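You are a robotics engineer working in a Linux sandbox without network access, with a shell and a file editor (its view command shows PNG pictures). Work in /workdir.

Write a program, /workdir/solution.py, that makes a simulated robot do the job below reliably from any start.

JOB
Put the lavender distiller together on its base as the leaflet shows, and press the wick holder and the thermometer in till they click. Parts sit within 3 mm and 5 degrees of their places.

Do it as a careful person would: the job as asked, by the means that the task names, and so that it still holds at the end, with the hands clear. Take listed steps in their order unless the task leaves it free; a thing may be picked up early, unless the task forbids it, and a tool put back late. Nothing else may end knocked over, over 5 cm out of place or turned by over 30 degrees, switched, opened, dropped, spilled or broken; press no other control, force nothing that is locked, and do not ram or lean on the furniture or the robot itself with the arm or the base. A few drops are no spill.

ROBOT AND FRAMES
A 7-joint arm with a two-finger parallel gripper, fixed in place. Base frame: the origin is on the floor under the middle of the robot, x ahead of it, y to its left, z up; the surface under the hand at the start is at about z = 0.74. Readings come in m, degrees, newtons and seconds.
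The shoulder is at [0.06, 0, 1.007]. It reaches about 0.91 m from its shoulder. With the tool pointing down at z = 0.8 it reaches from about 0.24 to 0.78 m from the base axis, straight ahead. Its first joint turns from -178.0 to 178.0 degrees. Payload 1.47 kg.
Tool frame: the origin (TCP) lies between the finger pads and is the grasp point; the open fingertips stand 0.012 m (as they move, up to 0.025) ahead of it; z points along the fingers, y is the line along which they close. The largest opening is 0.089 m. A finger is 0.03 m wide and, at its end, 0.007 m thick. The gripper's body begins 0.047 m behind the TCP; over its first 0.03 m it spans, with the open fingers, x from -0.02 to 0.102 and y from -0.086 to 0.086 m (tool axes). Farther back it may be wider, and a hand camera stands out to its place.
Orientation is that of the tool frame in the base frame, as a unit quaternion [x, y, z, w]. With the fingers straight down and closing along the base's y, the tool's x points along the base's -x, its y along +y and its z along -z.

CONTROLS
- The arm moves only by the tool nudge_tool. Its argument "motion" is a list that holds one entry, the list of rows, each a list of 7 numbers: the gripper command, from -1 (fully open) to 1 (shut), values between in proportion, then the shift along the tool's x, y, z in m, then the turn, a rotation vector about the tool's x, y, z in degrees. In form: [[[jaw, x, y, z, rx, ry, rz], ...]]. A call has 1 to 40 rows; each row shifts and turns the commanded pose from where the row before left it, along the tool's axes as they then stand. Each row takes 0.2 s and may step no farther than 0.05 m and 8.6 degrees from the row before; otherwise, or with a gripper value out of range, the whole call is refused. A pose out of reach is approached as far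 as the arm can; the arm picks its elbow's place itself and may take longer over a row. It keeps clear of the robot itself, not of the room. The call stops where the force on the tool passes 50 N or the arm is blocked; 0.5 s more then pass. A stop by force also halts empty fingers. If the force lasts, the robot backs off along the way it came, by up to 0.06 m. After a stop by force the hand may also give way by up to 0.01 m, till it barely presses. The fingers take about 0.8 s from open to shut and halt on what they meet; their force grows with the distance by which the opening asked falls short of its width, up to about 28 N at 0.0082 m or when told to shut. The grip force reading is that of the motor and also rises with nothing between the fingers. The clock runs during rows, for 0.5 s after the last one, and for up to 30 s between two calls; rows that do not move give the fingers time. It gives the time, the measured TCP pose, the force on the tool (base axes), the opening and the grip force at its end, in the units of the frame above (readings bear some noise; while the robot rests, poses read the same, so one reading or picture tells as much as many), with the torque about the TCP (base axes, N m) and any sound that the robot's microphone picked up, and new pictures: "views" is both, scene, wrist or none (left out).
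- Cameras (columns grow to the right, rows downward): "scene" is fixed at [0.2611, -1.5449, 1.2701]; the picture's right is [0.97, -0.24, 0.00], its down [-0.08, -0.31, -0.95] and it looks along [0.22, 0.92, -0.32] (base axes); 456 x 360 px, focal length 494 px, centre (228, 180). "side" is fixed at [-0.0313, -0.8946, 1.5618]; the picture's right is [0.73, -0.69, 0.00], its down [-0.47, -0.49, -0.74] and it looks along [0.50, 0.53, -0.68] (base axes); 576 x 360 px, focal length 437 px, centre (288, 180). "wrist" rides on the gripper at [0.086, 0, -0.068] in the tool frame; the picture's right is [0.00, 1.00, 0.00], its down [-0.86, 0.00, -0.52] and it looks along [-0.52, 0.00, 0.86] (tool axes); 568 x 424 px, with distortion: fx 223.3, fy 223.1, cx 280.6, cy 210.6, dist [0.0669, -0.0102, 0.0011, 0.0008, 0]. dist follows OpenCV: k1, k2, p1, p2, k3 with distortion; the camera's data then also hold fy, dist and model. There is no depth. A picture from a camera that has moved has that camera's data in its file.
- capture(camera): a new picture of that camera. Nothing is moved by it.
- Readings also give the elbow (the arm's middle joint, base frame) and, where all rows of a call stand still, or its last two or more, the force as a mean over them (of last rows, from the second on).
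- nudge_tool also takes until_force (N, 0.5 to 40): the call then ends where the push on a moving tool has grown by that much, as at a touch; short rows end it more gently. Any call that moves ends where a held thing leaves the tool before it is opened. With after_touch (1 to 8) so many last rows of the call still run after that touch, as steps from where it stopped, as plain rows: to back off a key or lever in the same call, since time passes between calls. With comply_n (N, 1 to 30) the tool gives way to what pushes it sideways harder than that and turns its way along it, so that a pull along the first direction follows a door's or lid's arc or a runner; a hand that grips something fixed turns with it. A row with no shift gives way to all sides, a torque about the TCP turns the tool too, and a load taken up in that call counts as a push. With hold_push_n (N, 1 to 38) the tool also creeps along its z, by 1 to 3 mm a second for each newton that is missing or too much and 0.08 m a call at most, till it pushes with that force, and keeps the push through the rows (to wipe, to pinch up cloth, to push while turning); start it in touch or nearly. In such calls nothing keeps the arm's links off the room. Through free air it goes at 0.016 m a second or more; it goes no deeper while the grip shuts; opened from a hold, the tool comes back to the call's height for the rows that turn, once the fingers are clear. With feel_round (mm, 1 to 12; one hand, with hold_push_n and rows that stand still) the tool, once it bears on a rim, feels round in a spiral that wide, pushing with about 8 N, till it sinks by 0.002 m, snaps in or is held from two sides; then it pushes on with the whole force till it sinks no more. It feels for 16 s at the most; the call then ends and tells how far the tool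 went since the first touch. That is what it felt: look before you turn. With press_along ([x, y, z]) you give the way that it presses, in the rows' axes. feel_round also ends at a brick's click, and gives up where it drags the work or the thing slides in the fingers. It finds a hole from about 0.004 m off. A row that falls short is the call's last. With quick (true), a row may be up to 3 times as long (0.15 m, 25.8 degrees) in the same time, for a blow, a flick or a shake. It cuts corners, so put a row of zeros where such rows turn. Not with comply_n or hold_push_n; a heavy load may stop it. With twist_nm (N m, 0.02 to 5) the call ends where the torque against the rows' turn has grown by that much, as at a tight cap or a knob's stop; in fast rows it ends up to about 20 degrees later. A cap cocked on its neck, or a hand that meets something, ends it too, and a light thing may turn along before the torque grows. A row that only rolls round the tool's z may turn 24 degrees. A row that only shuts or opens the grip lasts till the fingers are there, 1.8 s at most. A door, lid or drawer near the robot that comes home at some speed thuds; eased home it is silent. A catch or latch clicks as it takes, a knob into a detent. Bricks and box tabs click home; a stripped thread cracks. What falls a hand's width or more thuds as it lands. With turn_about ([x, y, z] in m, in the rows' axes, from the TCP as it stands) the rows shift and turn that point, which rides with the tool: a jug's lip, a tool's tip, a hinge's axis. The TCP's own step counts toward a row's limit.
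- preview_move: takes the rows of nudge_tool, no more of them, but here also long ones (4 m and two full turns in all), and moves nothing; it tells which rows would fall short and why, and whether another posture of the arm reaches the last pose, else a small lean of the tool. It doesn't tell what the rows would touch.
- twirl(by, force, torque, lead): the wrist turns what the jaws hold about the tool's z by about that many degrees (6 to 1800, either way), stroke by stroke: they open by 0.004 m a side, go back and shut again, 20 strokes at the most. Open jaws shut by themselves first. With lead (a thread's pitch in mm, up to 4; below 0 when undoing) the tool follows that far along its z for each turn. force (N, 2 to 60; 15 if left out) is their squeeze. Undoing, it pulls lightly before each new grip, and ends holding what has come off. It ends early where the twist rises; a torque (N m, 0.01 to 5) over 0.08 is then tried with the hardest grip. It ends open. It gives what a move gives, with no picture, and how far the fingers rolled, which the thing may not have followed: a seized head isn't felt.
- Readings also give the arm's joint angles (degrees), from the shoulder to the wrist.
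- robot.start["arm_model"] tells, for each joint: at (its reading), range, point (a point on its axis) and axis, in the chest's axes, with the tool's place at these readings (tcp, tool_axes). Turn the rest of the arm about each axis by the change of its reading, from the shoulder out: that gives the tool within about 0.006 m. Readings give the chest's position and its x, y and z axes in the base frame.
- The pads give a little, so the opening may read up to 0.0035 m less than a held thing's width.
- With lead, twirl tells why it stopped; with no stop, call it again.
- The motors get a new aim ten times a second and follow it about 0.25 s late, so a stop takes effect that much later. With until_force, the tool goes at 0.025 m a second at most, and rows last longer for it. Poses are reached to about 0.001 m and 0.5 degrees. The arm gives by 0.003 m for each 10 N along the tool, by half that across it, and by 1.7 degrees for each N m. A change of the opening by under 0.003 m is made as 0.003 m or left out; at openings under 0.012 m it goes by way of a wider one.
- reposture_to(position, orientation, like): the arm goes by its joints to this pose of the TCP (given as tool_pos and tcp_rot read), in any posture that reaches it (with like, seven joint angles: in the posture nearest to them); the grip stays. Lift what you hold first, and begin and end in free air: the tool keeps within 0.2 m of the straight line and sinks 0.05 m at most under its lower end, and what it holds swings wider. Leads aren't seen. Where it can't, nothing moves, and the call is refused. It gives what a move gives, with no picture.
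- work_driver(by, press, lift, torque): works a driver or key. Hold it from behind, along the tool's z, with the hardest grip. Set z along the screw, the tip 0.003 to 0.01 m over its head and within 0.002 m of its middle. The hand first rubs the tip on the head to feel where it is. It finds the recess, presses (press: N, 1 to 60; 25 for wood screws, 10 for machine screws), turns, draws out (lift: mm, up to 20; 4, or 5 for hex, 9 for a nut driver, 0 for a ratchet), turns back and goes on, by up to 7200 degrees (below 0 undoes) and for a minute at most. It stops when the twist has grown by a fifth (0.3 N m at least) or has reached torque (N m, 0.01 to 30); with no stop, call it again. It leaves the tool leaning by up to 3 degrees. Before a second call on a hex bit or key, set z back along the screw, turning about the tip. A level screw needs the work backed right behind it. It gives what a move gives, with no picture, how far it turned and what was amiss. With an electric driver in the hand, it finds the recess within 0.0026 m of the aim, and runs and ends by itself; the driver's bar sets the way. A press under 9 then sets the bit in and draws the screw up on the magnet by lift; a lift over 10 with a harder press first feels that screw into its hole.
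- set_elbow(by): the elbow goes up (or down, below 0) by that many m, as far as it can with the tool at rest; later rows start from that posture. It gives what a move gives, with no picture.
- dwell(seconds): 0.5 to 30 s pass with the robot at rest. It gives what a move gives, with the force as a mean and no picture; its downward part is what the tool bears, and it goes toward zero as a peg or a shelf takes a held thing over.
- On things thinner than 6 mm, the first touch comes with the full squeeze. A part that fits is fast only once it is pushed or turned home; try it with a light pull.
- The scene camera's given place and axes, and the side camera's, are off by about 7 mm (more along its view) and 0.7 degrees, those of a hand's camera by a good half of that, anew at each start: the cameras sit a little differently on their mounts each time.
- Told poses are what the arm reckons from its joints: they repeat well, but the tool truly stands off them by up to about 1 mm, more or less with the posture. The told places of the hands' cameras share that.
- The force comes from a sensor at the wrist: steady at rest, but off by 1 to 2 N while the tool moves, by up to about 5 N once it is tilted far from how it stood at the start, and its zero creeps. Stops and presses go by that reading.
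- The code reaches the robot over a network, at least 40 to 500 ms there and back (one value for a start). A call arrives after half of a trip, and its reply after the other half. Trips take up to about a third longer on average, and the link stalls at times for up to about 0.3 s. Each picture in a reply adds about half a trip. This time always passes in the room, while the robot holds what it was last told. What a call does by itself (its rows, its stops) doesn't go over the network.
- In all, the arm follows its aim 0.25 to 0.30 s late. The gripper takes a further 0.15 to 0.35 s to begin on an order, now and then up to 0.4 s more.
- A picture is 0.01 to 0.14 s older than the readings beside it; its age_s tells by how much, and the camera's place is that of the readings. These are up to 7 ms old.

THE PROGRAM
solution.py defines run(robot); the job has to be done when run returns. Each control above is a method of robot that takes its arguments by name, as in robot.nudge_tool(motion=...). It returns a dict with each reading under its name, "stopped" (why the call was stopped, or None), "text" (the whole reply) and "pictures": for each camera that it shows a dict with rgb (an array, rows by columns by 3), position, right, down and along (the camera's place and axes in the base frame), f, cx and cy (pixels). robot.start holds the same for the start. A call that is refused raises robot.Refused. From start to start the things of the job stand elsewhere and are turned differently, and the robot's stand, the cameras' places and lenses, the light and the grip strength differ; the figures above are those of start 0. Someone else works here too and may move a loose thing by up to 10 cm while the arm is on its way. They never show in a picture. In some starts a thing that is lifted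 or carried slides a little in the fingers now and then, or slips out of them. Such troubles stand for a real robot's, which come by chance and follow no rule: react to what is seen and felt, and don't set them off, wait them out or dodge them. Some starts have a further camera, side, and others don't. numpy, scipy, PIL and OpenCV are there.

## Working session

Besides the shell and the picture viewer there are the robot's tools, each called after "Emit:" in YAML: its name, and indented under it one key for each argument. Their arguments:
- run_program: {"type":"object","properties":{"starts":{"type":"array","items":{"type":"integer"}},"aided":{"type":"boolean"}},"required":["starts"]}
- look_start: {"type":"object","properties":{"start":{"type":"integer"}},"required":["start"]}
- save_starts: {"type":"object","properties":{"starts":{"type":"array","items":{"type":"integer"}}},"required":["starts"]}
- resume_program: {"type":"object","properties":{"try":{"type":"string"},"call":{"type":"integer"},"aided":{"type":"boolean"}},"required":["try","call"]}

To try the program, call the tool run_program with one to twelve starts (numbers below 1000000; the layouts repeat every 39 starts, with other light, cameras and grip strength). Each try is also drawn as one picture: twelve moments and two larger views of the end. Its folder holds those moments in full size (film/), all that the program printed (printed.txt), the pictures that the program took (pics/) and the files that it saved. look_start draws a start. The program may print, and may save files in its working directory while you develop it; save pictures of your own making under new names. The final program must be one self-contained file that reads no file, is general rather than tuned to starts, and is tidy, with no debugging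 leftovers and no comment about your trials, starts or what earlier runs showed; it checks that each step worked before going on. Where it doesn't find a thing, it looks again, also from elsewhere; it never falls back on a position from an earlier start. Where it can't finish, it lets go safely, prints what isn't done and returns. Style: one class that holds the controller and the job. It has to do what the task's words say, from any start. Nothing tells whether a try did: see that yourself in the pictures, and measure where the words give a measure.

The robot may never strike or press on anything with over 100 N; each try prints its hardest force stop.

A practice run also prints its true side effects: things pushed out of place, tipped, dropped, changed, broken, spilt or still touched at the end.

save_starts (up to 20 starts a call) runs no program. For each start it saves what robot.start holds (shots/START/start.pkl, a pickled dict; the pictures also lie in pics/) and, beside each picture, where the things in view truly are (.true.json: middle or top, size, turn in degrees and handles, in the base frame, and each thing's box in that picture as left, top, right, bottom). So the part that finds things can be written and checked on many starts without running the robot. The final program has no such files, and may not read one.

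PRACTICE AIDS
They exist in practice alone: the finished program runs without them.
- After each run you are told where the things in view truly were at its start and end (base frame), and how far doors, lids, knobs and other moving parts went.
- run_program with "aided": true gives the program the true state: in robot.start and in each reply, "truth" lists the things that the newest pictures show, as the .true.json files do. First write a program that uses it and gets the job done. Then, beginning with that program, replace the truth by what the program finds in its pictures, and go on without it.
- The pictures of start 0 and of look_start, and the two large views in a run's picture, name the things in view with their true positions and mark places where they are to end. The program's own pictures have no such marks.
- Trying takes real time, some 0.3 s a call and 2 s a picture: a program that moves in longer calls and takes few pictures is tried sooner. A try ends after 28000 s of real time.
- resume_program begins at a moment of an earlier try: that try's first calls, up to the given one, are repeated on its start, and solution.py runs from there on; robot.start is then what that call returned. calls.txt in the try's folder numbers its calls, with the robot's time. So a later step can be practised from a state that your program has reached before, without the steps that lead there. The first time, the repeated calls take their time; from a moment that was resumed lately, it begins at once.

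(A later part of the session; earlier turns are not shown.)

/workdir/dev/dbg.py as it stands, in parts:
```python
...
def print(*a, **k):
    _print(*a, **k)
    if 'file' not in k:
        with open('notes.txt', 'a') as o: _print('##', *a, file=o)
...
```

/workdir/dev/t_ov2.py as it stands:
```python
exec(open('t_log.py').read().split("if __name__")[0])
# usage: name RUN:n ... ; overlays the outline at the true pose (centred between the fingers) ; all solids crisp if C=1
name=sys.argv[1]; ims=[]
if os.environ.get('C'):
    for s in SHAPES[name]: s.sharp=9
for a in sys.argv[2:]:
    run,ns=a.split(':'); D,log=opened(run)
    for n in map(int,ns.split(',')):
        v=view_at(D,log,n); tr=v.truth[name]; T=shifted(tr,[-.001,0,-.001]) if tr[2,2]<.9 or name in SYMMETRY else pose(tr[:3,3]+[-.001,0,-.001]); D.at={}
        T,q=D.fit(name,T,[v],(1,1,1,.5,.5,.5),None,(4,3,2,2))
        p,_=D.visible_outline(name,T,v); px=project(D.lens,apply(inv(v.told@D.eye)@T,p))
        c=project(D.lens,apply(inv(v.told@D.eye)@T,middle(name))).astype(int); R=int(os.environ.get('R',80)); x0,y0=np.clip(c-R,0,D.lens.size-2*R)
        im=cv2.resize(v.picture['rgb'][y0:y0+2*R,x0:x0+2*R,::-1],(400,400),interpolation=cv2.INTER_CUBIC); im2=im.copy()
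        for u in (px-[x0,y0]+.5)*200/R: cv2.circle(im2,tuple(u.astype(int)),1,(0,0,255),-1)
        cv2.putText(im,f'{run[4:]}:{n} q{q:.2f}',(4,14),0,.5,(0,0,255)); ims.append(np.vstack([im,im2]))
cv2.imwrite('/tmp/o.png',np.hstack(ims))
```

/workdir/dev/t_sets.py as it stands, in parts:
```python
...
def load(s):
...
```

```bash
cd /workdir/runs && grep -v "^39 \|refine" 014_start22/notes.txt | cut -c1-200 | sed -n '22,200p'
```

```text
126 sink wick holder [ 0.1  0.5 -1.3] [0.1, -0.4, 0.4] [0.04, 0.02, 0.0]
137 identify wick holder 0.74 tilt 89 off 91; 0.63 tilt 64 off 92; 0.60 tilt 64 off 89;
137 plan wick holder False cost 2.7 lean 66 [  13.   29.    0.  104.   40.  102. -150.]
147 width wick holder 17.8 of 18.0
149 load wick holder moved [-0.3  0.1  0.1] q 0.54 alt [-1.9  0.1  1.1] [-0.   0.2 -0. ] q 0.58  vs truth [-0.7 -0.8  2.5] tilt 90.6/90.0
154 load wick holder moved [-0.1 -0.1 -0.1] q 0.59 alt [ 0.2 -0.1  0.8] [ 0.  -0.   0.1] q 0.49  vs truth [-0.2  0.2  2.2] tilt 0.1/1.0
156 sink wick holder [-0.  -0.1 -1.3] [0.5, -0.2, 0.5] [0.0, 0.07, -0.02]
168 identify wick holder 0.82 tilt 0 off 0; 0.69 tilt 179 off 179; 0.54 tilt 138 off 138;
168 plan wick holder True cost 1.5 lean 0 [ 57.  20.   0. 101.   0.  59.  -3.]
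175 width wick holder 18.1 of 18.0
177 load wick holder moved [-0.1 -0.1 -0. ] q 0.58 alt [-0.  -0.1 -0.8] [-0.  -0.1  0. ] q 0.53  vs truth [-1.  -0.2  1.9] tilt 0.2/0.0
## wick holder: the wick holder cannot be set down as it is held
179 load wick holder moved [-0.1 -0.1  0.1] q 0.54 alt [-0.  -0.1 -0.7] [-0.  -0.1  0. ] q 0.50  vs truth [-0.3 -0.3  0.7] tilt 0.1/0.0
181 sink wick holder [ 0.4  0.4 -0. ] [0.1, -0.2, 1.0] [-0.03, 0.04, 0.0]
192 identify wick holder 0.92 tilt 0 off 0; 0.71 tilt 179 off 179; 0.53 tilt 139 off 139;
192 plan wick holder True cost 1.5 lean 0 [ 57.  21.   0. 101.   0.  59.  -3.]
199 width wick holder 18.1 of 18.0
201 load wick holder moved [-0.2 -0.1 -0.1] q 0.57 alt [-0.  -0.1 -0.9] [-0.  -0.1 -0. ] q 0.53  vs truth [-0.3  0.1  1.4] tilt 0.2/1.0
## wick holder: the wick holder cannot be set down as it is held
203 load wick holder moved [-0.1 -0.1  0. ] q 0.52 alt [-0.  -0.1 -0.9] [-0.  -0.1  0. ] q 0.47  vs truth [-0.2  0.1  1.3] tilt 0.2/1.0
205 sink wick holder [-0.1  0.7  0.1] [-0.1, -0.2, 0.5] [-0.02, -0.02, -0.01]
216 identify wick holder 0.97 tilt 0 off 0; 0.69 tilt 179 off 179; 0.53 tilt 140 off 140;
216 plan wick holder True cost 1.5 lean 0 [ 57.  21.   0. 101.   0.  59.  -3.]
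223 width wick holder 18.1 of 18.0
225 load wick holder moved [-0.1 -0.1 -0.1] q 0.52 alt [-0.  -0.1 -0.9] [ 0.  -0.2  0. ] q 0.51  vs truth [-1.3 -0.2  2.5] tilt 0.3/1.0
## wick holder: the wick holder cannot be set down as it is held
227 load wick holder moved [-0.  -0.1  0.2] q 0.49 alt [-0.2 -0.1  1.2] [-0. -0.  0.] q 0.42  vs truth [0.1 0.2 1.1] tilt 0.2/1.0
229 sink wick holder [ 0.1  0.1 -0.1] [0.2, 0.0, 0.5] [-0.03, 0.03, 0.0]
240 identify wick holder 0.82 tilt 0 off 0; 0.64 tilt 179 off 179; 0.52 tilt 140 off 140;
240 plan wick holder True cost 1.5 lean 0 [ 57.  21.   0. 100.   0.  59.  -3.]
247 width wick holder 18.1 of 18.0
249 load wick holder moved [-0.2 -0.1 -0.3] q 0.58 alt [-0.  -0.1 -1. ] [-0.  -0.1  0. ] q 0.57  vs truth [-1.  -0.2  3. ] tilt 0.4/1.0
252 load wick holder moved [-0.1  0.1 -0.1] q 0.40 alt [-0.2  0.1 -1.6] [ 0.  -0.2 -0. ] q 0.48  vs truth [-0.9  0.1  1.3] tilt 0.1/1.0
254 sink wick holder [ 0.2 -0.2  0.8] [-0.4, 0.3, 0.7] [-0.07, -0.05, -0.02]
255 press wick holder 10 [-0.5  0.1  0. ]  z 0.8104 [1.4, -0.1, 0.8] true z [[0.778, 0.802], [0.75, 0.802]]
262 sink None [ 0.7 -0.3  1.6] [-0.1, 0.3, 0.8] [-0.07, -0.01, 0.0]
263 press None 26 [-1.3  0.1  0. ] snap z 0.8179 [8.7, -0.9, 22.7] true z [[0.777, 0.801], [0.75, 0.802]]
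266 placed wick holder free [-1.   0.2  0.3] tilt 1.6 q 0.70 true [-73.9  -1.4  38.2] tilt 0.0 seen [-75.8  -0.1  37.1]
266 plan funnel True cost 1.2 lean 0 [ 12. -23.   0. 149.   0.  53.  -3.]
273 width funnel 33.7 of 34.0
275 load funnel moved [ 0.1 -0.1  0.2] q 0.76 alt [ 0.  -0.1  0.7] [-0.  -0.1  0. ] q 0.59  vs truth [-0.5  0.2  0.4] tilt 0.2/0.0
279 load funnel moved [-0.2  0.  -0.2] q 0.68 alt [ 0.1 -0.  -1.6] [-0.  -0.6 -0. ] q 0.55  vs truth [-0.1 -0.3  0.4] tilt 0.2/0.0
281 sink funnel [0.5 0.1 1. ] [-0.3, 0.1, 0.9] [-0.02, -0.03, -0.01]
286 placed funnel free [0.1 0.1 0.2] tilt 0.9 q 0.75 true [76.   0.5 61.6] tilt 0.0 seen [75.1  0.4 60.3]
286 plan pot True cost 0.8 lean 0 [ 5. 37.  0. 66.  0. 77.  5.]
293 width pot 55.9 of 55.2
295 load pot moved [ 0.  -0.3  0.4] q 0.71 alt [ 0.  -0.4  0.7] [0.3 0.  0. ] q 0.72  vs truth [-0.7  0.   1. ] tilt 0.4/0.0
297 load pot moved [-0.2  0.4 -0.5] q 0.75 alt [-0.3  0.4 -0.7] [-0.3 -0.1 -0. ] q 0.74  vs truth [-0.5  0.1  0.6] tilt 0.6/1.0
299 sink pot [0.5 0.2 1.1] [0.4, 0.0, -1.8] [-0.05, -0.01, 0.01]
303 placed pot free [0.1 0.2 0.6] tilt 0.4 q 0.70 true [-74.   -0.2  67.3] tilt 0.0 seen [-75.2   0.2  66.5]
303 plan stand True cost 1.0 lean 0 [-27.  26.   0.  71.  -0.  83. -65.]
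311 width stand 15.9 of 16.0
313 load stand moved [ 0.1 -0.3 -0. ] q 0.74 alt [ 0.3 -0.3  0.1] [-0.  -0.  -0.6] q 0.76  vs truth [-0.9  0.1  1. ] tilt 0.3/0.0
316 load stand moved [-0.2  0.4  0.1] q 0.30 alt [-0.3  0.   1.2] [-0.2 -0.1  0.5] q 0.69 SLID vs truth [-0.7  0.5  0.3] tilt 0.4/0.0
318 sink stand [-0.   0.1 -0.9] [0.2, -0.5, -1.1] [-0.06, -0.05, -0.03]
322 placed stand free [ 0.   0.7 -0.1] tilt 0.4 q 0.74 true [76.2 -0.3 17.2] tilt 0.0 seen [74.9  0.6 15.9]
322 plan sieve True cost 1.3 lean 15 [ 32.  -9.   0. 136.   1.  69.   2.]
330 width sieve 11.8 of 12.0
332 load sieve moved [ 0.2 -0.2 -0.1] q 0.73 alt [ 0.5 -0.2  0.2] [ 0.1 -0.1 -0.1] q 0.65  vs truth [-1.5 -0.1  1.5] tilt 0.5/0.0
335 load sieve moved [0.1 0.1 0.1] q 0.37 alt [0.8 0.1 1.4] [0.  1.1 0. ] q 0.47  vs truth [ 0.2 -0.   1.2] tilt 0.6/1.0
337 sink sieve [ 0.7 -0.1  0.2] [0.9, 0.1, 0.7] [-0.05, -0.03, -0.01]
341 placed sieve free [-1.9  0.3  0.4] tilt 0.7 q 0.56 true [-74.8  -0.3 140. ] tilt 0.0 seen [-76.4   0.2 138.9]
341 plan bucket True cost 0.7 lean 0 [-31.  -3.   0. 123.  -0.  60.  -1.]
349 width bucket 5.9 of 6.4
351 load bucket moved [-0.9 -0.1  0.3] q 0.70 alt [-1.1  0.1 -1.6] [-0.2 -0.8  0.1] q 0.53  vs truth [-0.7  0.6  0.5] tilt 0.3/0.0
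354 load bucket moved [ 0.6 -0.3  0.2] q 0.62 alt [ 0.8 -0.3  0.3] [ 0.1  0.1 -0.3] q 0.67  vs truth [-0.2 -0.3  0.6] tilt 0.2/0.0
356 sink bucket [-0.2  0.2  0.3] [-0.1, -0.4, -1.7] [0.05, -0.01, -0.01]
360 placed bucket free [-0.4  1.   0.8] tilt 0.2 q 0.67 true [ 76.    0.9 113.6] tilt 0.0 seen [ 74.7   1.4 112.5]
360 plan column True cost 0.7 lean 0 [ 27.  15.   0. 102.   0.  63.  -3.]
367 width column 55.5 of 56.0
369 load column moved [ 0.2 -0.1 -0.4] q 0.66 alt [ 0.3 -0.1  1.8] [-0.1  0.8  0. ] q 0.49  vs truth [-1.4  0.2  1. ] tilt 0.2/0.0
371 load column moved [-0.6  0.3  0.6] q 0.63 alt [-0.5  0.3 -1.6] [-0.1 -0.7  0. ] q 0.50  vs truth [-0.6 -0.1  0.9] tilt 0.4/0.0
373 sink column [ 0.2 -0.3  0.2] [-0.3, -0.2, 0.2] [0.02, -0.02, 0.0]
377 placed column free [-0.4 -0.2 -0.1] tilt 0.1 q 0.60 true [-74.   -0.  143.2] tilt 0.0 seen [-75.9  -0.2 141.9]
386 identify worm 1.01 tilt 89 off 89; 0.57 tilt 88 off 90; 0.30 tilt 0 off 89;
386 plan worm True cost 0.8 lean 42 [ 61.  50.   0.  55. -18. 113. -31.]
394 width worm 20.7 of 20.6
396 load worm moved [-0.1  0.1 -0.4] q 0.51 alt [ -9.6   0.6 -12.4] [-0.2 -7.7 -0.2] q 0.59  vs truth [1.6 0.2 0.8] tilt 89.6/90.0
401 load worm moved [-0.1 -0.1 -0.4] q 0.44 alt [ 0.6  0.  -1.6] [-0.  -0.7 -0. ] q 0.49  vs truth [-0.3 -0.1  0.1] tilt 0.7/0.0
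403 sink worm [0.8 0.2 1.1] [0.3, -0.3, 0.6] [-0.01, 0.03, 0.03]
407 placed worm free [ 0.4  0.6 -1.2] tilt 1.7 q 0.54 true [ 75.    1.8 100.6] tilt 0.0 seen [74.7  2.1 98.9]
407 plan basket True cost 1.3 lean 15 [  8.  -8.   0. 136.   3.  36.  -9.]
415 width basket 11.8 of 12.0
417 load basket moved [-0.1 -0.   0.6] q 0.78 alt [-0.4 -0.   1.1] [-0.  -0.2  0. ] q 0.80  vs truth [-2.3 -0.4  0.9] tilt 0.4/0.0
420 load basket moved [-0.2  0.  -0.2] q 0.68 alt [ 0.1  0.1 -0.8] [-0.1  0.3 -0. ] q 0.72  vs truth [-1.1  0.7  0.6] tilt 0.1/0.0
422 sink basket [ 0.4 -0.3  0.2] [-0.4, -0.3, 0.5] [0.04, -0.06, 0.02]
426 placed basket free [ 0.3 -0.4 -0.2] tilt 1.1 q 0.58 true [-74.5  -1.  167.2] tilt 0.0 seen [-75.8  -0.6 166. ]
426 plan lid True cost 1.5 lean 7 [-49.  44.   0.  65.  -4.  64.  27.]
435 width lid 31.4 of 32.0
437 load lid moved [-0.   0.2  0.5] q 0.68 alt [-0.1  0.2  0.7] [ 0.1 -0.3 -0. ] q 0.68  vs truth [-2.1  1.   1.8] tilt 0.4/0.0
441 load lid moved [-0.5  0.1  1.3] q 0.66 alt [-0.6  0.1  1.7] [-0.1 -0.  -0. ] q 0.67  vs truth [-1.7  0.1  0.9] tilt 0.1/0.0
443 sink lid [-0.7 -0.  -1.2] [-0.5, -0.6, 0.2] [0.0, -0.01, 0.0]
448 placed lid free [-1.  -0.  -0.2] tilt 0.1 q 0.61 true [ 75.7   2.  185.7] tilt 0.0 seen [ 74.4   1.9 184.2]
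448 plan helmet True cost 0.9 lean 0 [39. 24.  0. 87.  0. 69. -6.]
456 width helmet 20.7 of 20.8
458 load helmet moved [ 0.6  0.  -0.4] q 0.63 alt [ 1.5 -0.4 -1.8] [ 0.4  1.3 -0. ] q 0.52  vs truth [-0.3 -0.1  1. ] tilt 0.3/0.0
461 load helmet moved [-0.3 -0.  -0.2] q 0.59 alt [ 0.6 -0.2 -2.1] [ 0.2  0.7 -0. ] q 0.48  vs truth [-0.1  0.6  1. ] tilt 0.5/1.0
463 sink helmet [0.4 0.2 0.5] [-0.4, -0.6, 0.2] [0.07, -0.07, -0.01]
467 placed helmet free [-0.2 -0.1  0.2] tilt 0.5 q 0.60 true [-75.5  -0.8 206.3] tilt 0.0 seen [-76.2  -0.  205.5]
467 plan swan neck True cost 0.7 lean 0 [-58.  16.   0. 104.   0.  60.  32.]
476 width swan neck 10.0 of 9.6
478 load swan neck moved [-0.1 -0.1  0.1] q 0.28 alt [-9.6  0.2  4.5] [-0.1 -6.8 -0.3] q 0.40 SLID vs truth [-0.9  0.3 -9.6] tilt 0.4/4.0
## swan neck: the swan neck slipped out of the fingers
491 found swan neck 17666 e 2.9 q 0.58 vs truth [ -0.2   0.1 -10.8] ang 89
499 identify swan neck 1.02 tilt 85 off 89;
## the swan neck cannot be taken where it is
## Not done: swan neck, thermometer
## calls 500 pics 154 real 1400 cpu 798 sim 951.0 eye [2.9 0.5 7.9] [-0.4 -0.1 -0.1]
```

```bash
cd /workdir/runs && grep -v "^39 \|refine" 014_start7/notes.txt | cut -c1-190 | awk '$2!="load" || /SLID/ || /stand|swan/' | sed -n '1,150p'
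```

```text
32 plan burner True cost 1.6 lean 0 [ 75.  -1.   0. 127.   0.  54.   0.]
41 width burner 17.3 of 18.0
48 sink burner [ 0.5  0.7 -0.2] [0.2, 0.1, 0.5] [-0.01, 0.05, -0.01]
53 placed burner free [0.4 1.  0.2] tilt 0.6 q 0.82 true [-73.5  -0.4  15.7] tilt 0.0 seen [-74.1   0.5  16. ]
53 plan flask True cost 1.3 lean 24 [13. 37.  0. 79.  1. 40. -2.]
60 width flask 16.8 of 18.0
66 sink flask [0.2 0.1 1.1] [1.2, -0.6, -0.9] [0.15, 0.1, 0.08]
71 placed flask free [0.1 0.  2.4] tilt 0.3 q 0.84 true [75.8 -0.9 16.4] tilt 0.0 seen [75.  -0.  16.3]
79 identify wick holder 0.83 tilt 89 off 0; 0.64 tilt 65 off 155; 0.62 tilt 138 off 51;
79 plan wick holder False cost 1.3 lean 0 [ 39.  18.   0. 105.  -0.  57.  21.]
86 width wick holder 18.0 of 18.0
93 sink wick holder [ 0.4  0.3 -1.7] [0.3, -0.1, 1.0] [0.04, 0.06, -0.01]
104 identify wick holder 0.74 tilt 90 off 87; 0.58 tilt 64 off 83; 0.57 tilt 64 off 98;
104 plan wick holder False cost 2.7 lean 66 [106.  54.   0.  64. -44. 113. 137.]
113 width wick holder 18.0 of 18.0
122 sink wick holder [ 0.4 -0.1  0.2] [-0.7, -0.3, 1.3] [0.0, -0.16, -0.03]
134 identify wick holder 0.91 tilt 0 off 0; 0.73 tilt 179 off 179; 0.58 tilt 63 off 63;
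134 plan wick holder True cost 1.5 lean 0 [ 45.  13.   0. 112.   0.  55.  -0.]
141 width wick holder 18.0 of 18.0
147 sink wick holder [-0.2 -0.1  4.3] [0.6, -0.5, 0.3] [0.02, 0.1, 0.01]
148 press wick holder 10 [-1.  -1.6  0. ]  z 0.8122 [1.1, 0.3, 1.8] true z [[0.778, 0.802], [0.75, 0.802]]
155 sink None [0.4 0.6 1.5] [0.4, -0.2, 1.3] [-0.01, 0.09, 0.01]
156 press None 26 [-1.  -1.3  0. ] snap z 0.8191 [3.4, 4.0, 20.5] true z [[0.777, 0.8], [0.75, 0.802]]
159 placed wick holder free [-0.6 -0.5 -0.2] tilt 0.6 q 0.75 true [-73.3  -0.1  37.1] tilt 0.0 seen [-74.6   0.5  37. ]
159 plan funnel True cost 1.5 lean 23 [ 56.  -3.   0. 140.   4.  20.  -7.]
167 width funnel 33.5 of 34.0
174 sink funnel [0.4 0.2 0.7] [1.6, -0.6, -0.9] [0.11, 0.15, 0.11]
179 placed funnel free [0.4 0.2 0.9] tilt 0.7 q 0.82 true [76.2 -0.  60.6] tilt 0.0 seen [75.  -0.2 60.4]
179 plan pot True cost 0.8 lean 0 [ 68.  14.   0. 101.   0.  65.  -7.]
187 width pot 55.5 of 55.2
191 load pot moved [-0.   0.1 -0.4] q 0.60 alt [ 0.2 -0.5 -1.2] [0.1 0.1 0. ] q 0.76 SLID vs truth [-0.2  0.2  0.5] tilt 0.5/0.0
193 sink pot [0.4 0.7 2.1] [0.6, -0.1, -1.3] [0.03, 0.07, 0.01]
197 placed pot free [-0.  -0.1  1.2] tilt 0.4 q 0.77 true [-74.9  -0.3  66.5] tilt 0.0 seen [-75.2  -0.   66.9]
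197 plan stand True cost 1.6 lean 32 [ 32.  19.   0. 103.  -4.  26.   7.]
205 width stand 14.5 of 16.0
207 load stand moved [1.  0.2 0.1] q 0.18 alt [ 2.9  0.  -0.8] [ 0.3  1.5 -0.5] q 0.23  vs truth [ 3.  -1.6  0.1] tilt 0.6/1.0
209 load stand moved [ 0.1 -0.5  0. ] q 0.27 alt [0.4 0.3 2.2] [-0.   1.6 -0.2] q 0.47 SLID vs truth [ 3.4 -1.9 -1. ] tilt 0.3/1.0
211 sink stand [-0.3  0.6 11.7] [0.5, -0.7, -1.4] [0.21, 0.03, 0.09]
213 load stand moved [ 0.5 -0.  -0.5] q 0.51 alt [ 1.1 -0.1 -1.5] [ 0.2  0.6 -0.2] q 0.56  vs truth [ 1.7 -1.3  0.6] tilt 0.6/2.0
214 sink stand [-0.4  1.  12.5] [0.6, -0.6, -1.6] [0.24, 0.04, 0.12]
216 sink stand [-0.2  0.4 13.5] [1.1, -0.8, -1.5] [0.28, 0.09, 0.1]
218 sink stand [-0.1  1.  12.6] [0.3, -0.8, -1.5] [0.22, 0.03, 0.11]
220 sink stand [-0.5  0.7 12.3] [1.1, -0.3, -2.0] [0.24, -0.02, 0.13]
222 sink stand [-0.7  0.8 12. ] [0.5, -0.4, -1.2] [0.24, 0.04, 0.13]
224 sink stand [ 0.1  0.4 13.5] [1.5, -0.7, -1.9] [0.25, 0.1, 0.1]
226 sink stand [-0.2  0.8 13.5] [1.1, -0.8, -1.6] [0.3, 0.05, 0.08]
228 load stand moved [ 0.2  0.1 -0.4] q 0.57 alt [ 0.5  0.2 -1.2] [ 0.2  0.1 -0.7] q 0.58  vs truth [ 2.8 -1.3  0.4] tilt 0.3/2.0
229 sink stand [ 0.   0.7 14.2] [1.0, -0.6, -1.6] [0.29, 0.08, 0.09]
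231 sink stand [-1.   0.9 13.2] [0.6, -0.9, -1.8] [0.21, 0.09, 0.13]
233 sink stand [-0.2  0.8 12.6] [0.6, -0.8, -1.4] [0.23, -0.06, 0.1]
235 sink stand [-0.9  1.  11.9] [0.8, -0.6, -2.1] [0.28, 0.0, 0.12]
237 sink stand [ 0.1  1.1 12.2] [0.6, -0.5, -1.6] [0.25, 0.01, 0.11]
239 sink stand [-0.2  0.7 14.1] [0.7, -0.8, -1.5] [0.3, 0.08, 0.09]
241 sink stand [ 0.3  1.  14. ] [0.7, -0.7, -1.4] [0.28, 0.04, 0.08]
243 load stand moved [-0.2  0.5 -0.4] q 0.57 alt [-0.4  0.8 -1.3] [-0.3 -0.4 -0.5] q 0.57  vs truth [ 2.3 -1.6 -0.6] tilt 0.3/3.0
244 sink stand [ 0.1  0.9 14.4] [1.1, -0.7, -1.6] [0.24, 0.03, 0.07]
246 sink stand [ 0.2  1.4 14.1] [1.1, -0.6, -1.1] [0.26, 0.09, 0.08]
248 sink stand [ 0.6  1.3 14.3] [1.0, -0.7, -1.4] [0.28, 0.07, 0.09]
250 sink stand [ 0.3  1.1 14.2] [1.0, -0.6, -1.6] [0.29, 0.06, 0.07]
252 sink stand [-0.3  1.1 13.6] [0.8, -0.7, -1.5] [0.2, 0.03, 0.13]
254 sink stand [ 0.   1.4 13.3] [0.4, -0.5, -1.5] [0.21, 0.04, 0.1]
256 sink stand [ 0.1  1.1 13.2] [0.6, -0.6, -1.9] [0.24, 0.04, 0.12]
258 load stand moved [ 0.2  1.2 -0.2] q 0.56 alt [ 0.8  1.3 -1.1] [-0.9  0.5 -0.1] q 0.58  vs truth [ 1.9 -0.7  0.3] tilt 0.5/3.0
259 sink stand [ 0.5  0.8 13.3] [0.8, -0.8, -2.2] [0.22, -0.01, 0.08]
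261 sink stand [ 0.2  1.8 13.2] [1.1, -0.5, -2.8] [0.31, 0.05, 0.05]
263 sink stand [ 0.4 -0.6 14.2] [0.8, -0.8, -1.4] [0.28, 0.07, 0.08]
265 sink stand [ 0.2 -0.8 14.3] [0.9, -1.2, -1.4] [0.26, 0.05, 0.07]
267 sink stand [-0.  -0.6 14.3] [0.9, -0.7, -1.3] [0.27, 0.08, 0.08]
269 sink stand [-0.7 -0.3 14.2] [1.1, -0.5, -1.5] [0.27, 0.03, 0.09]
271 sink stand [-0.4 -0.2 14.5] [1.0, -0.6, -1.6] [0.31, -0.05, 0.11]
## stand: the stand does not go in
275 load stand moved [-0.8  0.2  0.2] q 0.55 alt [-1.3  0.9 -0.4] [ 0.  -0.7 -0.8] q 0.59  vs truth [ 2.2 -0.7 -1. ] tilt 0.3/3.0
277 sink stand [-0.7  0.6  0.5] [1.4, -0.5, -1.1] [0.17, 0.05, 0.11]
282 plan stand True cost 1.6 lean 32 [ 31.  17.   0. 105.   2.  25.  -3.]
289 width stand 14.7 of 16.0
291 load stand moved [-0.1  0.  -0.2] q 0.12 alt [ 1.1 -0.3 -2. ] [-0.1  0.3  0.4] q 0.14  vs truth [ 2.  -0.5  1.1] tilt 0.3/0.0
293 load stand moved [-0.4 -0.1  0.2] q 0.19 alt [-4.2  0.4  7.6] [-0.5  0.7  0.5] q 0.24  vs truth [ 2.3 -0.9  0. ] tilt 0.3/1.0
295 sink stand [-0.2  0.  13.2] [0.5, -0.6, -1.2] [0.33, 0.05, 0.09]
297 load stand moved [-0.2  0.   0.1] q 0.17 alt [-4.8  0.3  7.4] [-0.1  0.1  0.1] q 0.20  vs truth [ 2.1 -0.6  1.4] tilt 0.5/1.0
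298 sink stand [ 0.4 -0.2 11.7] [1.7, -0.4, -2.8] [0.34, -0.01, 0.06]
300 sink stand [ 0.2  0.2 11.5] [0.8, -0.1, -1.3] [0.21, 0.02, 0.1]
302 sink stand [ 0.   0.3 11.1] [1.2, -0.1, -1.6] [0.25, 0.0, 0.11]
304 sink stand [ 0.1  0.6 10.9] [1.0, 0.0, -1.4] [0.29, -0.03, 0.08]
306 sink stand [-0.3  0.4 13.3] [0.7, -0.8, -1.4] [0.36, 0.07, 0.1]
308 sink stand [0.7 0.2 2. ] [1.2, -1.3, -1.5] [0.29, -0.02, 0.06]
312 placed stand free [-0.3 -1.5 -0.5] tilt 1.8 q 0.22 true [69.9 -6.3 16.8] tilt 0.0 seen [74.8 -0.9 16. ]
## stand: the stand did not stay in its place
323 found stand 44375 e 3.0 q 0.58 vs truth [-0.8 -0.3 -0.7] ang 1
334 identify stand 0.98 tilt 1 off 1;
334 plan stand True cost 1.6 lean 33 [ 48.  42.   0.  68.   6.  38. -12.]
341 width stand 14.7 of 16.0
343 load stand moved [-0.2 -0.   0.1] q 0.19 alt [-4.6  0.3  7.6] [-0.3  0.3  0.2] q 0.22  vs truth [ 3.4 -0.6  1. ] tilt 0.8/1.0
345 load stand moved [-0.   0.1  0.3] q 0.17 alt [-4.4  0.6  7.9] [-0.3  0.5  0. ] q 0.19  vs truth [ 2.7 -0.8  1.6] tilt 0.2/2.0
347 sink stand [0.  0.2 1. ] [1.2, -0.4, -1.5] [0.32, 0.02, 0.13]
351 placed stand free [-2.  -0.1  1.8] tilt 1.4 q 0.26 true [70.1 -1.4 16.8] tilt 0.0 seen [75.4  0.4 16. ]
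## stand: the stand did not stay in its place
362 found stand 42486 e 3.0 q 0.65 vs truth [-1.5 -0.9 -0.1] ang 0
373 identify stand 1.01 tilt 0 off 0;
373 plan stand True cost 1.6 lean 31 [ 48.  43.   0.  65.   5.  41. -10.]
380 width stand 14.5 of 16.0
382 load stand moved [-0.   0.1 -0.2] q 0.22 alt [ 1.2 -0.3 -1.6] [-0.1  0.5  0.4] q 0.24  vs truth [ 1.9 -1.6  0.8] tilt 0.3/0.0
384 load stand moved [-0.3  0.  -0.1] q 0.20 alt [-1.5  0.4  4. ] [-0.9  1.3  1.2] q 0.26  vs truth [ 1.6 -1.3  0.7] tilt 0.2/0.0
386 sink stand [-0.5  0.1  1.2] [1.5, -0.5, -1.8] [0.25, 0.07, 0.14]
390 placed stand free [-1.4 -1.8  1.5] tilt 0.7 q 0.71 true [73.9 -1.9 16.9] tilt 0.0 seen [74.1  0.  16.2]
390 plan sieve True cost 1.7 lean 16 [ 37. -24.   0. 157.   4.  32. -11.]
398 width sieve 11.5 of 12.0
405 sink sieve [-0.1 -0.1 -0.3] [0.9, -0.6, 0.1] [0.05, 0.13, 0.06]
409 placed sieve free [2.1 0.8 3.3] tilt 2.6 q 0.58 true [-72.8  -0.5 139.6] tilt 0.0 seen [-74.6  -0.  138.8]
409 plan bucket True cost 2.4 lean 39 [ 14.   3.   0. 133.   9.   4. -10.]
416 width bucket 4.5 of 6.4
418 load bucket moved [-0.4 -0.1 -0.2] q 0.26 alt [-1.8  0.   1.7] [ 0.1  0.3 -0.3] q 0.46 SLID vs truth [0.5 1.7 1.1] tilt 0.3/1.0
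421 load bucket moved [-0.   0.1  0.2] q 0.50 alt [ 1.3  0.  -3.3] [ 0.5 -0.  -0.3] q 0.72 SLID vs truth [-1.4 -0.9  2.9] tilt 0.6/1.0
423 sink bucket [-0.   0.2  2.5] [1.6, -1.1, -2.3] [0.19, -0.06, 0.2]
427 placed bucket free [-0.6  0.1  2. ] tilt 0.5 q 0.73 true [ 74.    0.7 112.7] tilt 0.0 seen [ 73.8   0.5 112.9]
427 plan column True cost 0.7 lean 0 [81. 30.  0. 80.  0. 70.  6.]
435 width column 56.0 of 56.0
441 sink column [0.6 0.4 1. ] [0.0, 0.1, 0.8] [-0.03, -0.04, 0.02]
445 placed column free [-0.4 -0.1  0.8] tilt 0.2 q 0.60 true [-73.9  -0.6 142.7] tilt 0.0 seen [-74.1   0.4 141.5]
445 plan worm True cost 0.9 lean 31 [ 17. -35.   0. 157.   8.  27. -13.]
454 width worm 20.8 of 20.6
463 sink worm [-0.1  0.3 -0.2] [1.5, -0.4, -1.3] [0.15, 0.04, 0.14]
467 placed worm free [0.8 1.  2.4] tilt 1.4 q 0.70 true [73.8  0.3 99.7] tilt 0.0 seen [75.3  0.3 99.6]
467 plan basket True cost 1.3 lean 15 [ 58. -21.   0. 148.   1.  37.  -2.]
475 width basket 12.0 of 12.0
483 sink basket [0.5 0.7 0.2] [0.8, -0.4, -0.5] [0.05, 0.09, 0.05]
487 placed basket free [1.5 0.6 1.9] tilt 1.4 q 0.59 true [-73.7   0.1 166.8] tilt 0.0 seen [-74.7   0.5 166.2]
487 plan lid True cost 2.4 lean 31 [ 3. 33.  0. 94. -4. 21.  6.]
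496 width lid 0.0 of 32.0
## lid: the fingers missed the lid
504 identify lid -0.04 tilt 0 off 0; -0.08 tilt 179 off 179; -0.12 tilt 89 off 89;
## lid: what looked like the lid is something else
512 found lid 31369 e 3.5 q 0.91 vs truth [-0.4 -0.5 -0. ] ang 0
521 identify lid 1.27 tilt 0 off 0; 0.75 tilt 179 off 179; 0.26 tilt 88 off 88;
521 plan lid True cost 2.4 lean 32 [  8.  27.   0. 100. -37.  33.  66.]
529 width lid 31.5 of 32.0
536 sink lid [-0.1  0.4  0.4] [1.4, -0.5, -1.2] [0.1, 0.04, 0.14]
541 placed lid free [-0.3  0.6  0.5] tilt 0.1 q 0.77 true [ 74.6   1.3 184.8] tilt 0.0 seen [ 73.2   1.4 184.6]
541 plan helmet True cost 0.9 lean 7 [68. 43.  0. 60.  1. 69. -7.]
548 width helmet 20.8 of 20.8
555 sink helmet [0.1 0.4 1.1] [0.6, 0.3, 0.4] [-0.07, 0.04, 0.04]
559 placed helmet free [0.2 0.5 0.9] tilt 0.7 q 0.67 true [-74.3   0.7 205.8] tilt 0.0 seen [-74.7   0.5 205.7]
559 plan swan neck True cost 0.8 lean 20 [  0.  10.   0. 119.  -7.  31.  59.]
568 width swan neck 10.0 of 9.6
570 load swan neck moved [-0.6 -0.4 -0.1] q 0.65 alt [-0.7 -0.7 -1.8] [ 0.4 -0.6  0.9] q 0.71  vs truth [-1.3  0.  -0.3] tilt 0.4/1.0
573 load swan neck moved [-0.7  0.  -0.2] q 0.58 alt [-0.6 -0.  -1.8] [ 0.2 -0.3 -0.1] q 0.80 SLID vs truth [-1.4  0.  -0.1] tilt 0.1/0.0
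575 sink swan neck [-0.2 -0.3  1.5] [0.5, -0.5, -0.4] [0.07, 0.02, 0.03]
579 placed swan neck free [-0.3  0.1 -0.4] tilt 0.8 q 0.82 true [  0.2   0.7 200.8] tilt 0.0 seen [ -1.    0.9 200.1]
579 plan thermometer True cost 0.7 lean 31 [ 27. -14.   0. 154.  10.   9. -12.]
589 width thermometer 12.5 of 12.4
597 sink thermometer [ 0.1 -0.2  8.2] [1.3, -0.5, -1.0] [0.15, 0.02, 0.12]
```

```bash
cd /workdir/dev && cat > t_tr.py <<'E'
import pickle,sys,numpy as np
run,a,b,nm=sys.argv[1:5]
st,log=pickle.load(open(f'../runs/{run}/log.pkl','rb'))
log=[l for l in log if not isinstance(l[2],str)]; p=None
for n in range(int(a),int(b)+1):
    name,kw,r=log[n-1]; p=r.get('tool_pos',p)
    t=[t for t in r.get('truth') or [] if nm in t['name']]
    print(n,name[:6],r.get('time'),r.get('tool_pos'),r.get('gripper_width'),r.get('grasp_force'),r.get('ft_force'),[(x['centre'],'rel',np.round((np.array(x['centre'])-(p or 0))*1e3).tolist(),x['tilt'],x['yaw']) for x in t],r.get('heard',''),(r.get('stopped') or '')[:70])
E
python3 t_tr.py 014_start22 475 482 swan; python3 t_tr.py 014_start7 489 497 lid;  grep "^49[0-9] refine" ../runs/014_start7/notes.txt; python3 t_tr.py 013_start22 69 74 burner;  python3 t_tr.py 014_start22 69 74 burner; tail -8 ../runs/014_start7/notes.txt | cut -c1-200
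```

```text
475 nudge_ 885.5 [0.343, -0.4588, 0.8447] 0.0241 0.0 [-0.2, -0.4, 0.0] [([0.345, -0.465, 0.8], 'rel', [2.0, -6.0, -45.0], 0, -90.0)]  
476 nudge_ 887.0 [0.343, -0.4587, 0.8447] 0.01 28.1 [-0.1, -0.4, -0.3] [([0.344, -0.465, 0.8], 'rel', [1.0, -6.0, -45.0], 1, -91.0)]  
477 nudge_ 890.0 [0.3431, -0.4589, 0.9691] 0.01 28.0 [-0.4, -0.2, -0.9] [([0.343, -0.465, 0.913], 'rel', [-0.0, -6.0, -56.0], 4, -91.0)]  
478 captur None None None None None [([0.343, -0.465, 0.914], 'rel', [-0.0, -6.0, -55.0], 4, -91.0)]  
479 nudge_ 892.1 [0.343, -0.4594, 0.9835] 0.01 28.0 [-0.2, -0.6, -1.0] [([0.343, -0.465, 0.927], 'rel', [0.0, -6.0, -56.0], 4, -91.0)]  
480 repost 893.6 [0.5193, -0.3376, 1.0273] 0.0 22.5 [0.5, -0.1, -0.1] [([0.645, -0.231, 0.757], 'rel', [126.0, 107.0, -270.0], 91, -102.0)] thud the held thing left the tool; the commanded pose is now the measured o
481 nudge_ 895.4 [0.5189, -0.3378, 1.0273] 0.0888 0.0 [0.0, -0.5, 0.0] [([0.645, -0.231, 0.757], 'rel', [126.0, 107.0, -270.0], 90, -102.0)]  
482 repost 896.8 [0.5043, -0.3278, 0.9831] 0.0888 0.1 [0.3, -0.4, -0.2] [([0.645, -0.231, 0.757], 'rel', [141.0, 97.0, -226.0], 90, -102.0)]  
489 repost 856.3 [0.6842, 0.2899, 0.9763] 0.0455 0.1 [1.6, -0.2, -0.7] [([0.782, 0.031, 0.751], 'rel', [98.0, -259.0, -225.0], 0, 112.0)]  
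490 repost 858.5 [0.7783, 0.0318, 0.9605] 0.0455 0.0 [2.2, -0.1, -0.8] [([0.782, 0.031, 0.751], 'rel', [4.0, -1.0, -210.0], 0, 112.0)]  
491 repost 860.3 [0.7788, 0.031, 0.9101] 0.0455 0.0 [1.9, -0.1, -1.1] [([0.782, 0.031, 0.751], 'rel', [3.0, 0.0, -159.0], 0, 112.0)]  
492 captur None None None None None [([0.782, 0.031, 0.751], 'rel', [3.0, 0.0, -159.0], 0, 112.0)]  
493 nudge_ 865.9 [0.7779, 0.0307, 0.7974] 0.0455 0.1 [2.2, -0.3, -1.1] [([0.729, 0.051, 0.751], 'rel', [-49.0, 20.0, -46.0], 0, 110.0)]  
494 captur None None None None None [([0.729, 0.051, 0.751], 'rel', [-49.0, 20.0, -46.0], 0, 110.0)]  
495 nudge_ 869.2 [0.7777, 0.031, 0.7806] 0.0455 0.0 [2.3, 0.0, -0.8] [([0.729, 0.051, 0.751], 'rel', [-49.0, 20.0, -30.0], 0, 110.0)]  
496 nudge_ 870.7 [0.7777, 0.031, 0.7805] 0.0 15.3 [2.2, -0.1, -1.0] [([0.729, 0.051, 0.751], 'rel', [-49.0, 20.0, -29.0], 0, 110.0)]  
497 nudge_ 872.4 [0.7777, 0.031, 0.7805] 0.046 0.1 [2.4, -0.1, -1.0] [([0.729, 0.051, 0.751], 'rel', [-49.0, 20.0, -29.0], 0, 110.0)]  
492 refine lid moved [-0.4 -0.2 -0. ] [ 0. -0.  0.] q 0.89 e 3.3 vs truth [-0.9 -0.4  0. ]
494 refine lid moved [-0.  -0.1 -0. ] [ 0. -0.  0.] q 0.40 e 0.1 vs truth [ 52.1 -20.5   0. ]
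69 nudge_ 140.1 [0.3234, -0.2764, 0.7863] 0.0163 28.0 [0.6, -0.2, 0.4] [([0.325, -0.277, 0.755], 'rel', [2.0, -1.0, -31.0], 0, 37.0)]  
70 nudge_ 143.1 [0.3234, -0.2763, 0.9175] 0.0163 27.9 [0.4, -0.3, -0.5] [([0.324, -0.277, 0.886], 'rel', [1.0, -1.0, -31.0], 0, 37.0)]  
71 captur None None None None None [([0.324, -0.277, 0.886], 'rel', [1.0, -1.0, -31.0], 0, 37.0)]  
72 repost 145.2 [0.577, -0.1225, 0.9168] 0.0163 27.9 [0.1, -0.4, -1.0] [([0.578, -0.123, 0.881], 'rel', [1.0, -1.0, -36.0], 1, 54.0)]  
73 captur None None None None None [([0.578, -0.123, 0.882], 'rel', [1.0, -1.0, -35.0], 1, 54.0)]  
74 nudge_ 150.9 [0.5754, -0.1236, 0.8138] 0.0163 28.1 [0.1, -0.4, -0.6] [([0.578, -0.124, 0.778], 'rel', [3.0, -0.0, -36.0], 2, 54.0)]  
69 nudge_ 141.7 [0.3236, -0.2754, 0.7859] 0.0166 28.3 [0.4, -0.3, 0.0] [([0.325, -0.276, 0.755], 'rel', [1.0, -1.0, -31.0], 0, 36.0)]  
70 nudge_ 144.7 [0.3233, -0.2753, 0.9164] 0.0166 28.2 [0.1, -0.2, -0.3] [([0.325, -0.276, 0.885], 'rel', [2.0, -1.0, -31.0], 0, 36.0)]  
71 captur None None None None None [([0.325, -0.276, 0.885], 'rel', [2.0, -1.0, -31.0], 0, 36.0)]  
72 repost 147.5 [0.576, -0.1251, 0.9164] 0.0166 27.8 [-0.1, 0.0, -0.7] [([0.578, -0.125, 0.885], 'rel', [2.0, 0.0, -31.0], 0, 53.0)]  
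73 captur None None None None None [([0.577, -0.126, 0.886], 'rel', [1.0, -1.0, -30.0], 0, 53.0)]  
74 nudge_ 154.0 [0.5762, -0.1233, 0.8111] 0.0166 27.5 [0.1, -0.5, -0.4] [([0.578, -0.124, 0.78], 'rel', [2.0, -1.0, -31.0], 0, 53.0)]  
606 sink thermometer [ 0.1 -0.5  8.1] [1.7, -0.3, -1.2] [0.17, 0.06, 0.13]
608 sink thermometer [0.6 0.1 7.5] [2.4, 0.1, -0.6] [0.17, 0.06, 0.13]
609 press thermometer 10 [-0.4  0.1  0. ]  z 1.0785 [3.8, 1.4, 7.7] true z [[0.777, 0.8], [1.025, 1.077]]
611 press thermometer 18 [-0.8 -0.9  0. ] snap z 1.0740 [4.1, 1.8, 8.9] true z [[0.777, 0.8], [1.02, 1.072]]
616 refine thermometer moved [ 1.3 -0.1  0.1] [ 0.1 -0.1 -0. ] q 0.91 e 3.0 vs truth [-0.7 -0.4 -0.7]
616 placed thermometer free [-0.1 -0.4  2. ] tilt 0.4 q 0.91 true [ 24.3   1.2 280.8] tilt 0.0 seen [ 23.5   1.4 280.1]
## The distiller is assembled.
## calls 617 pics 171 real 839 cpu 88 sim 1070.9 eye [-2.4  0.1  0.7] [-0.  -0.2  0.6]
```

```bash
cd /workdir/dev && export OMP_NUM_THREADS=1 && R=130 python3 t_ov2.py stand 014_start22:313,316 014_start7:207,293
```

```text
(no output)
```

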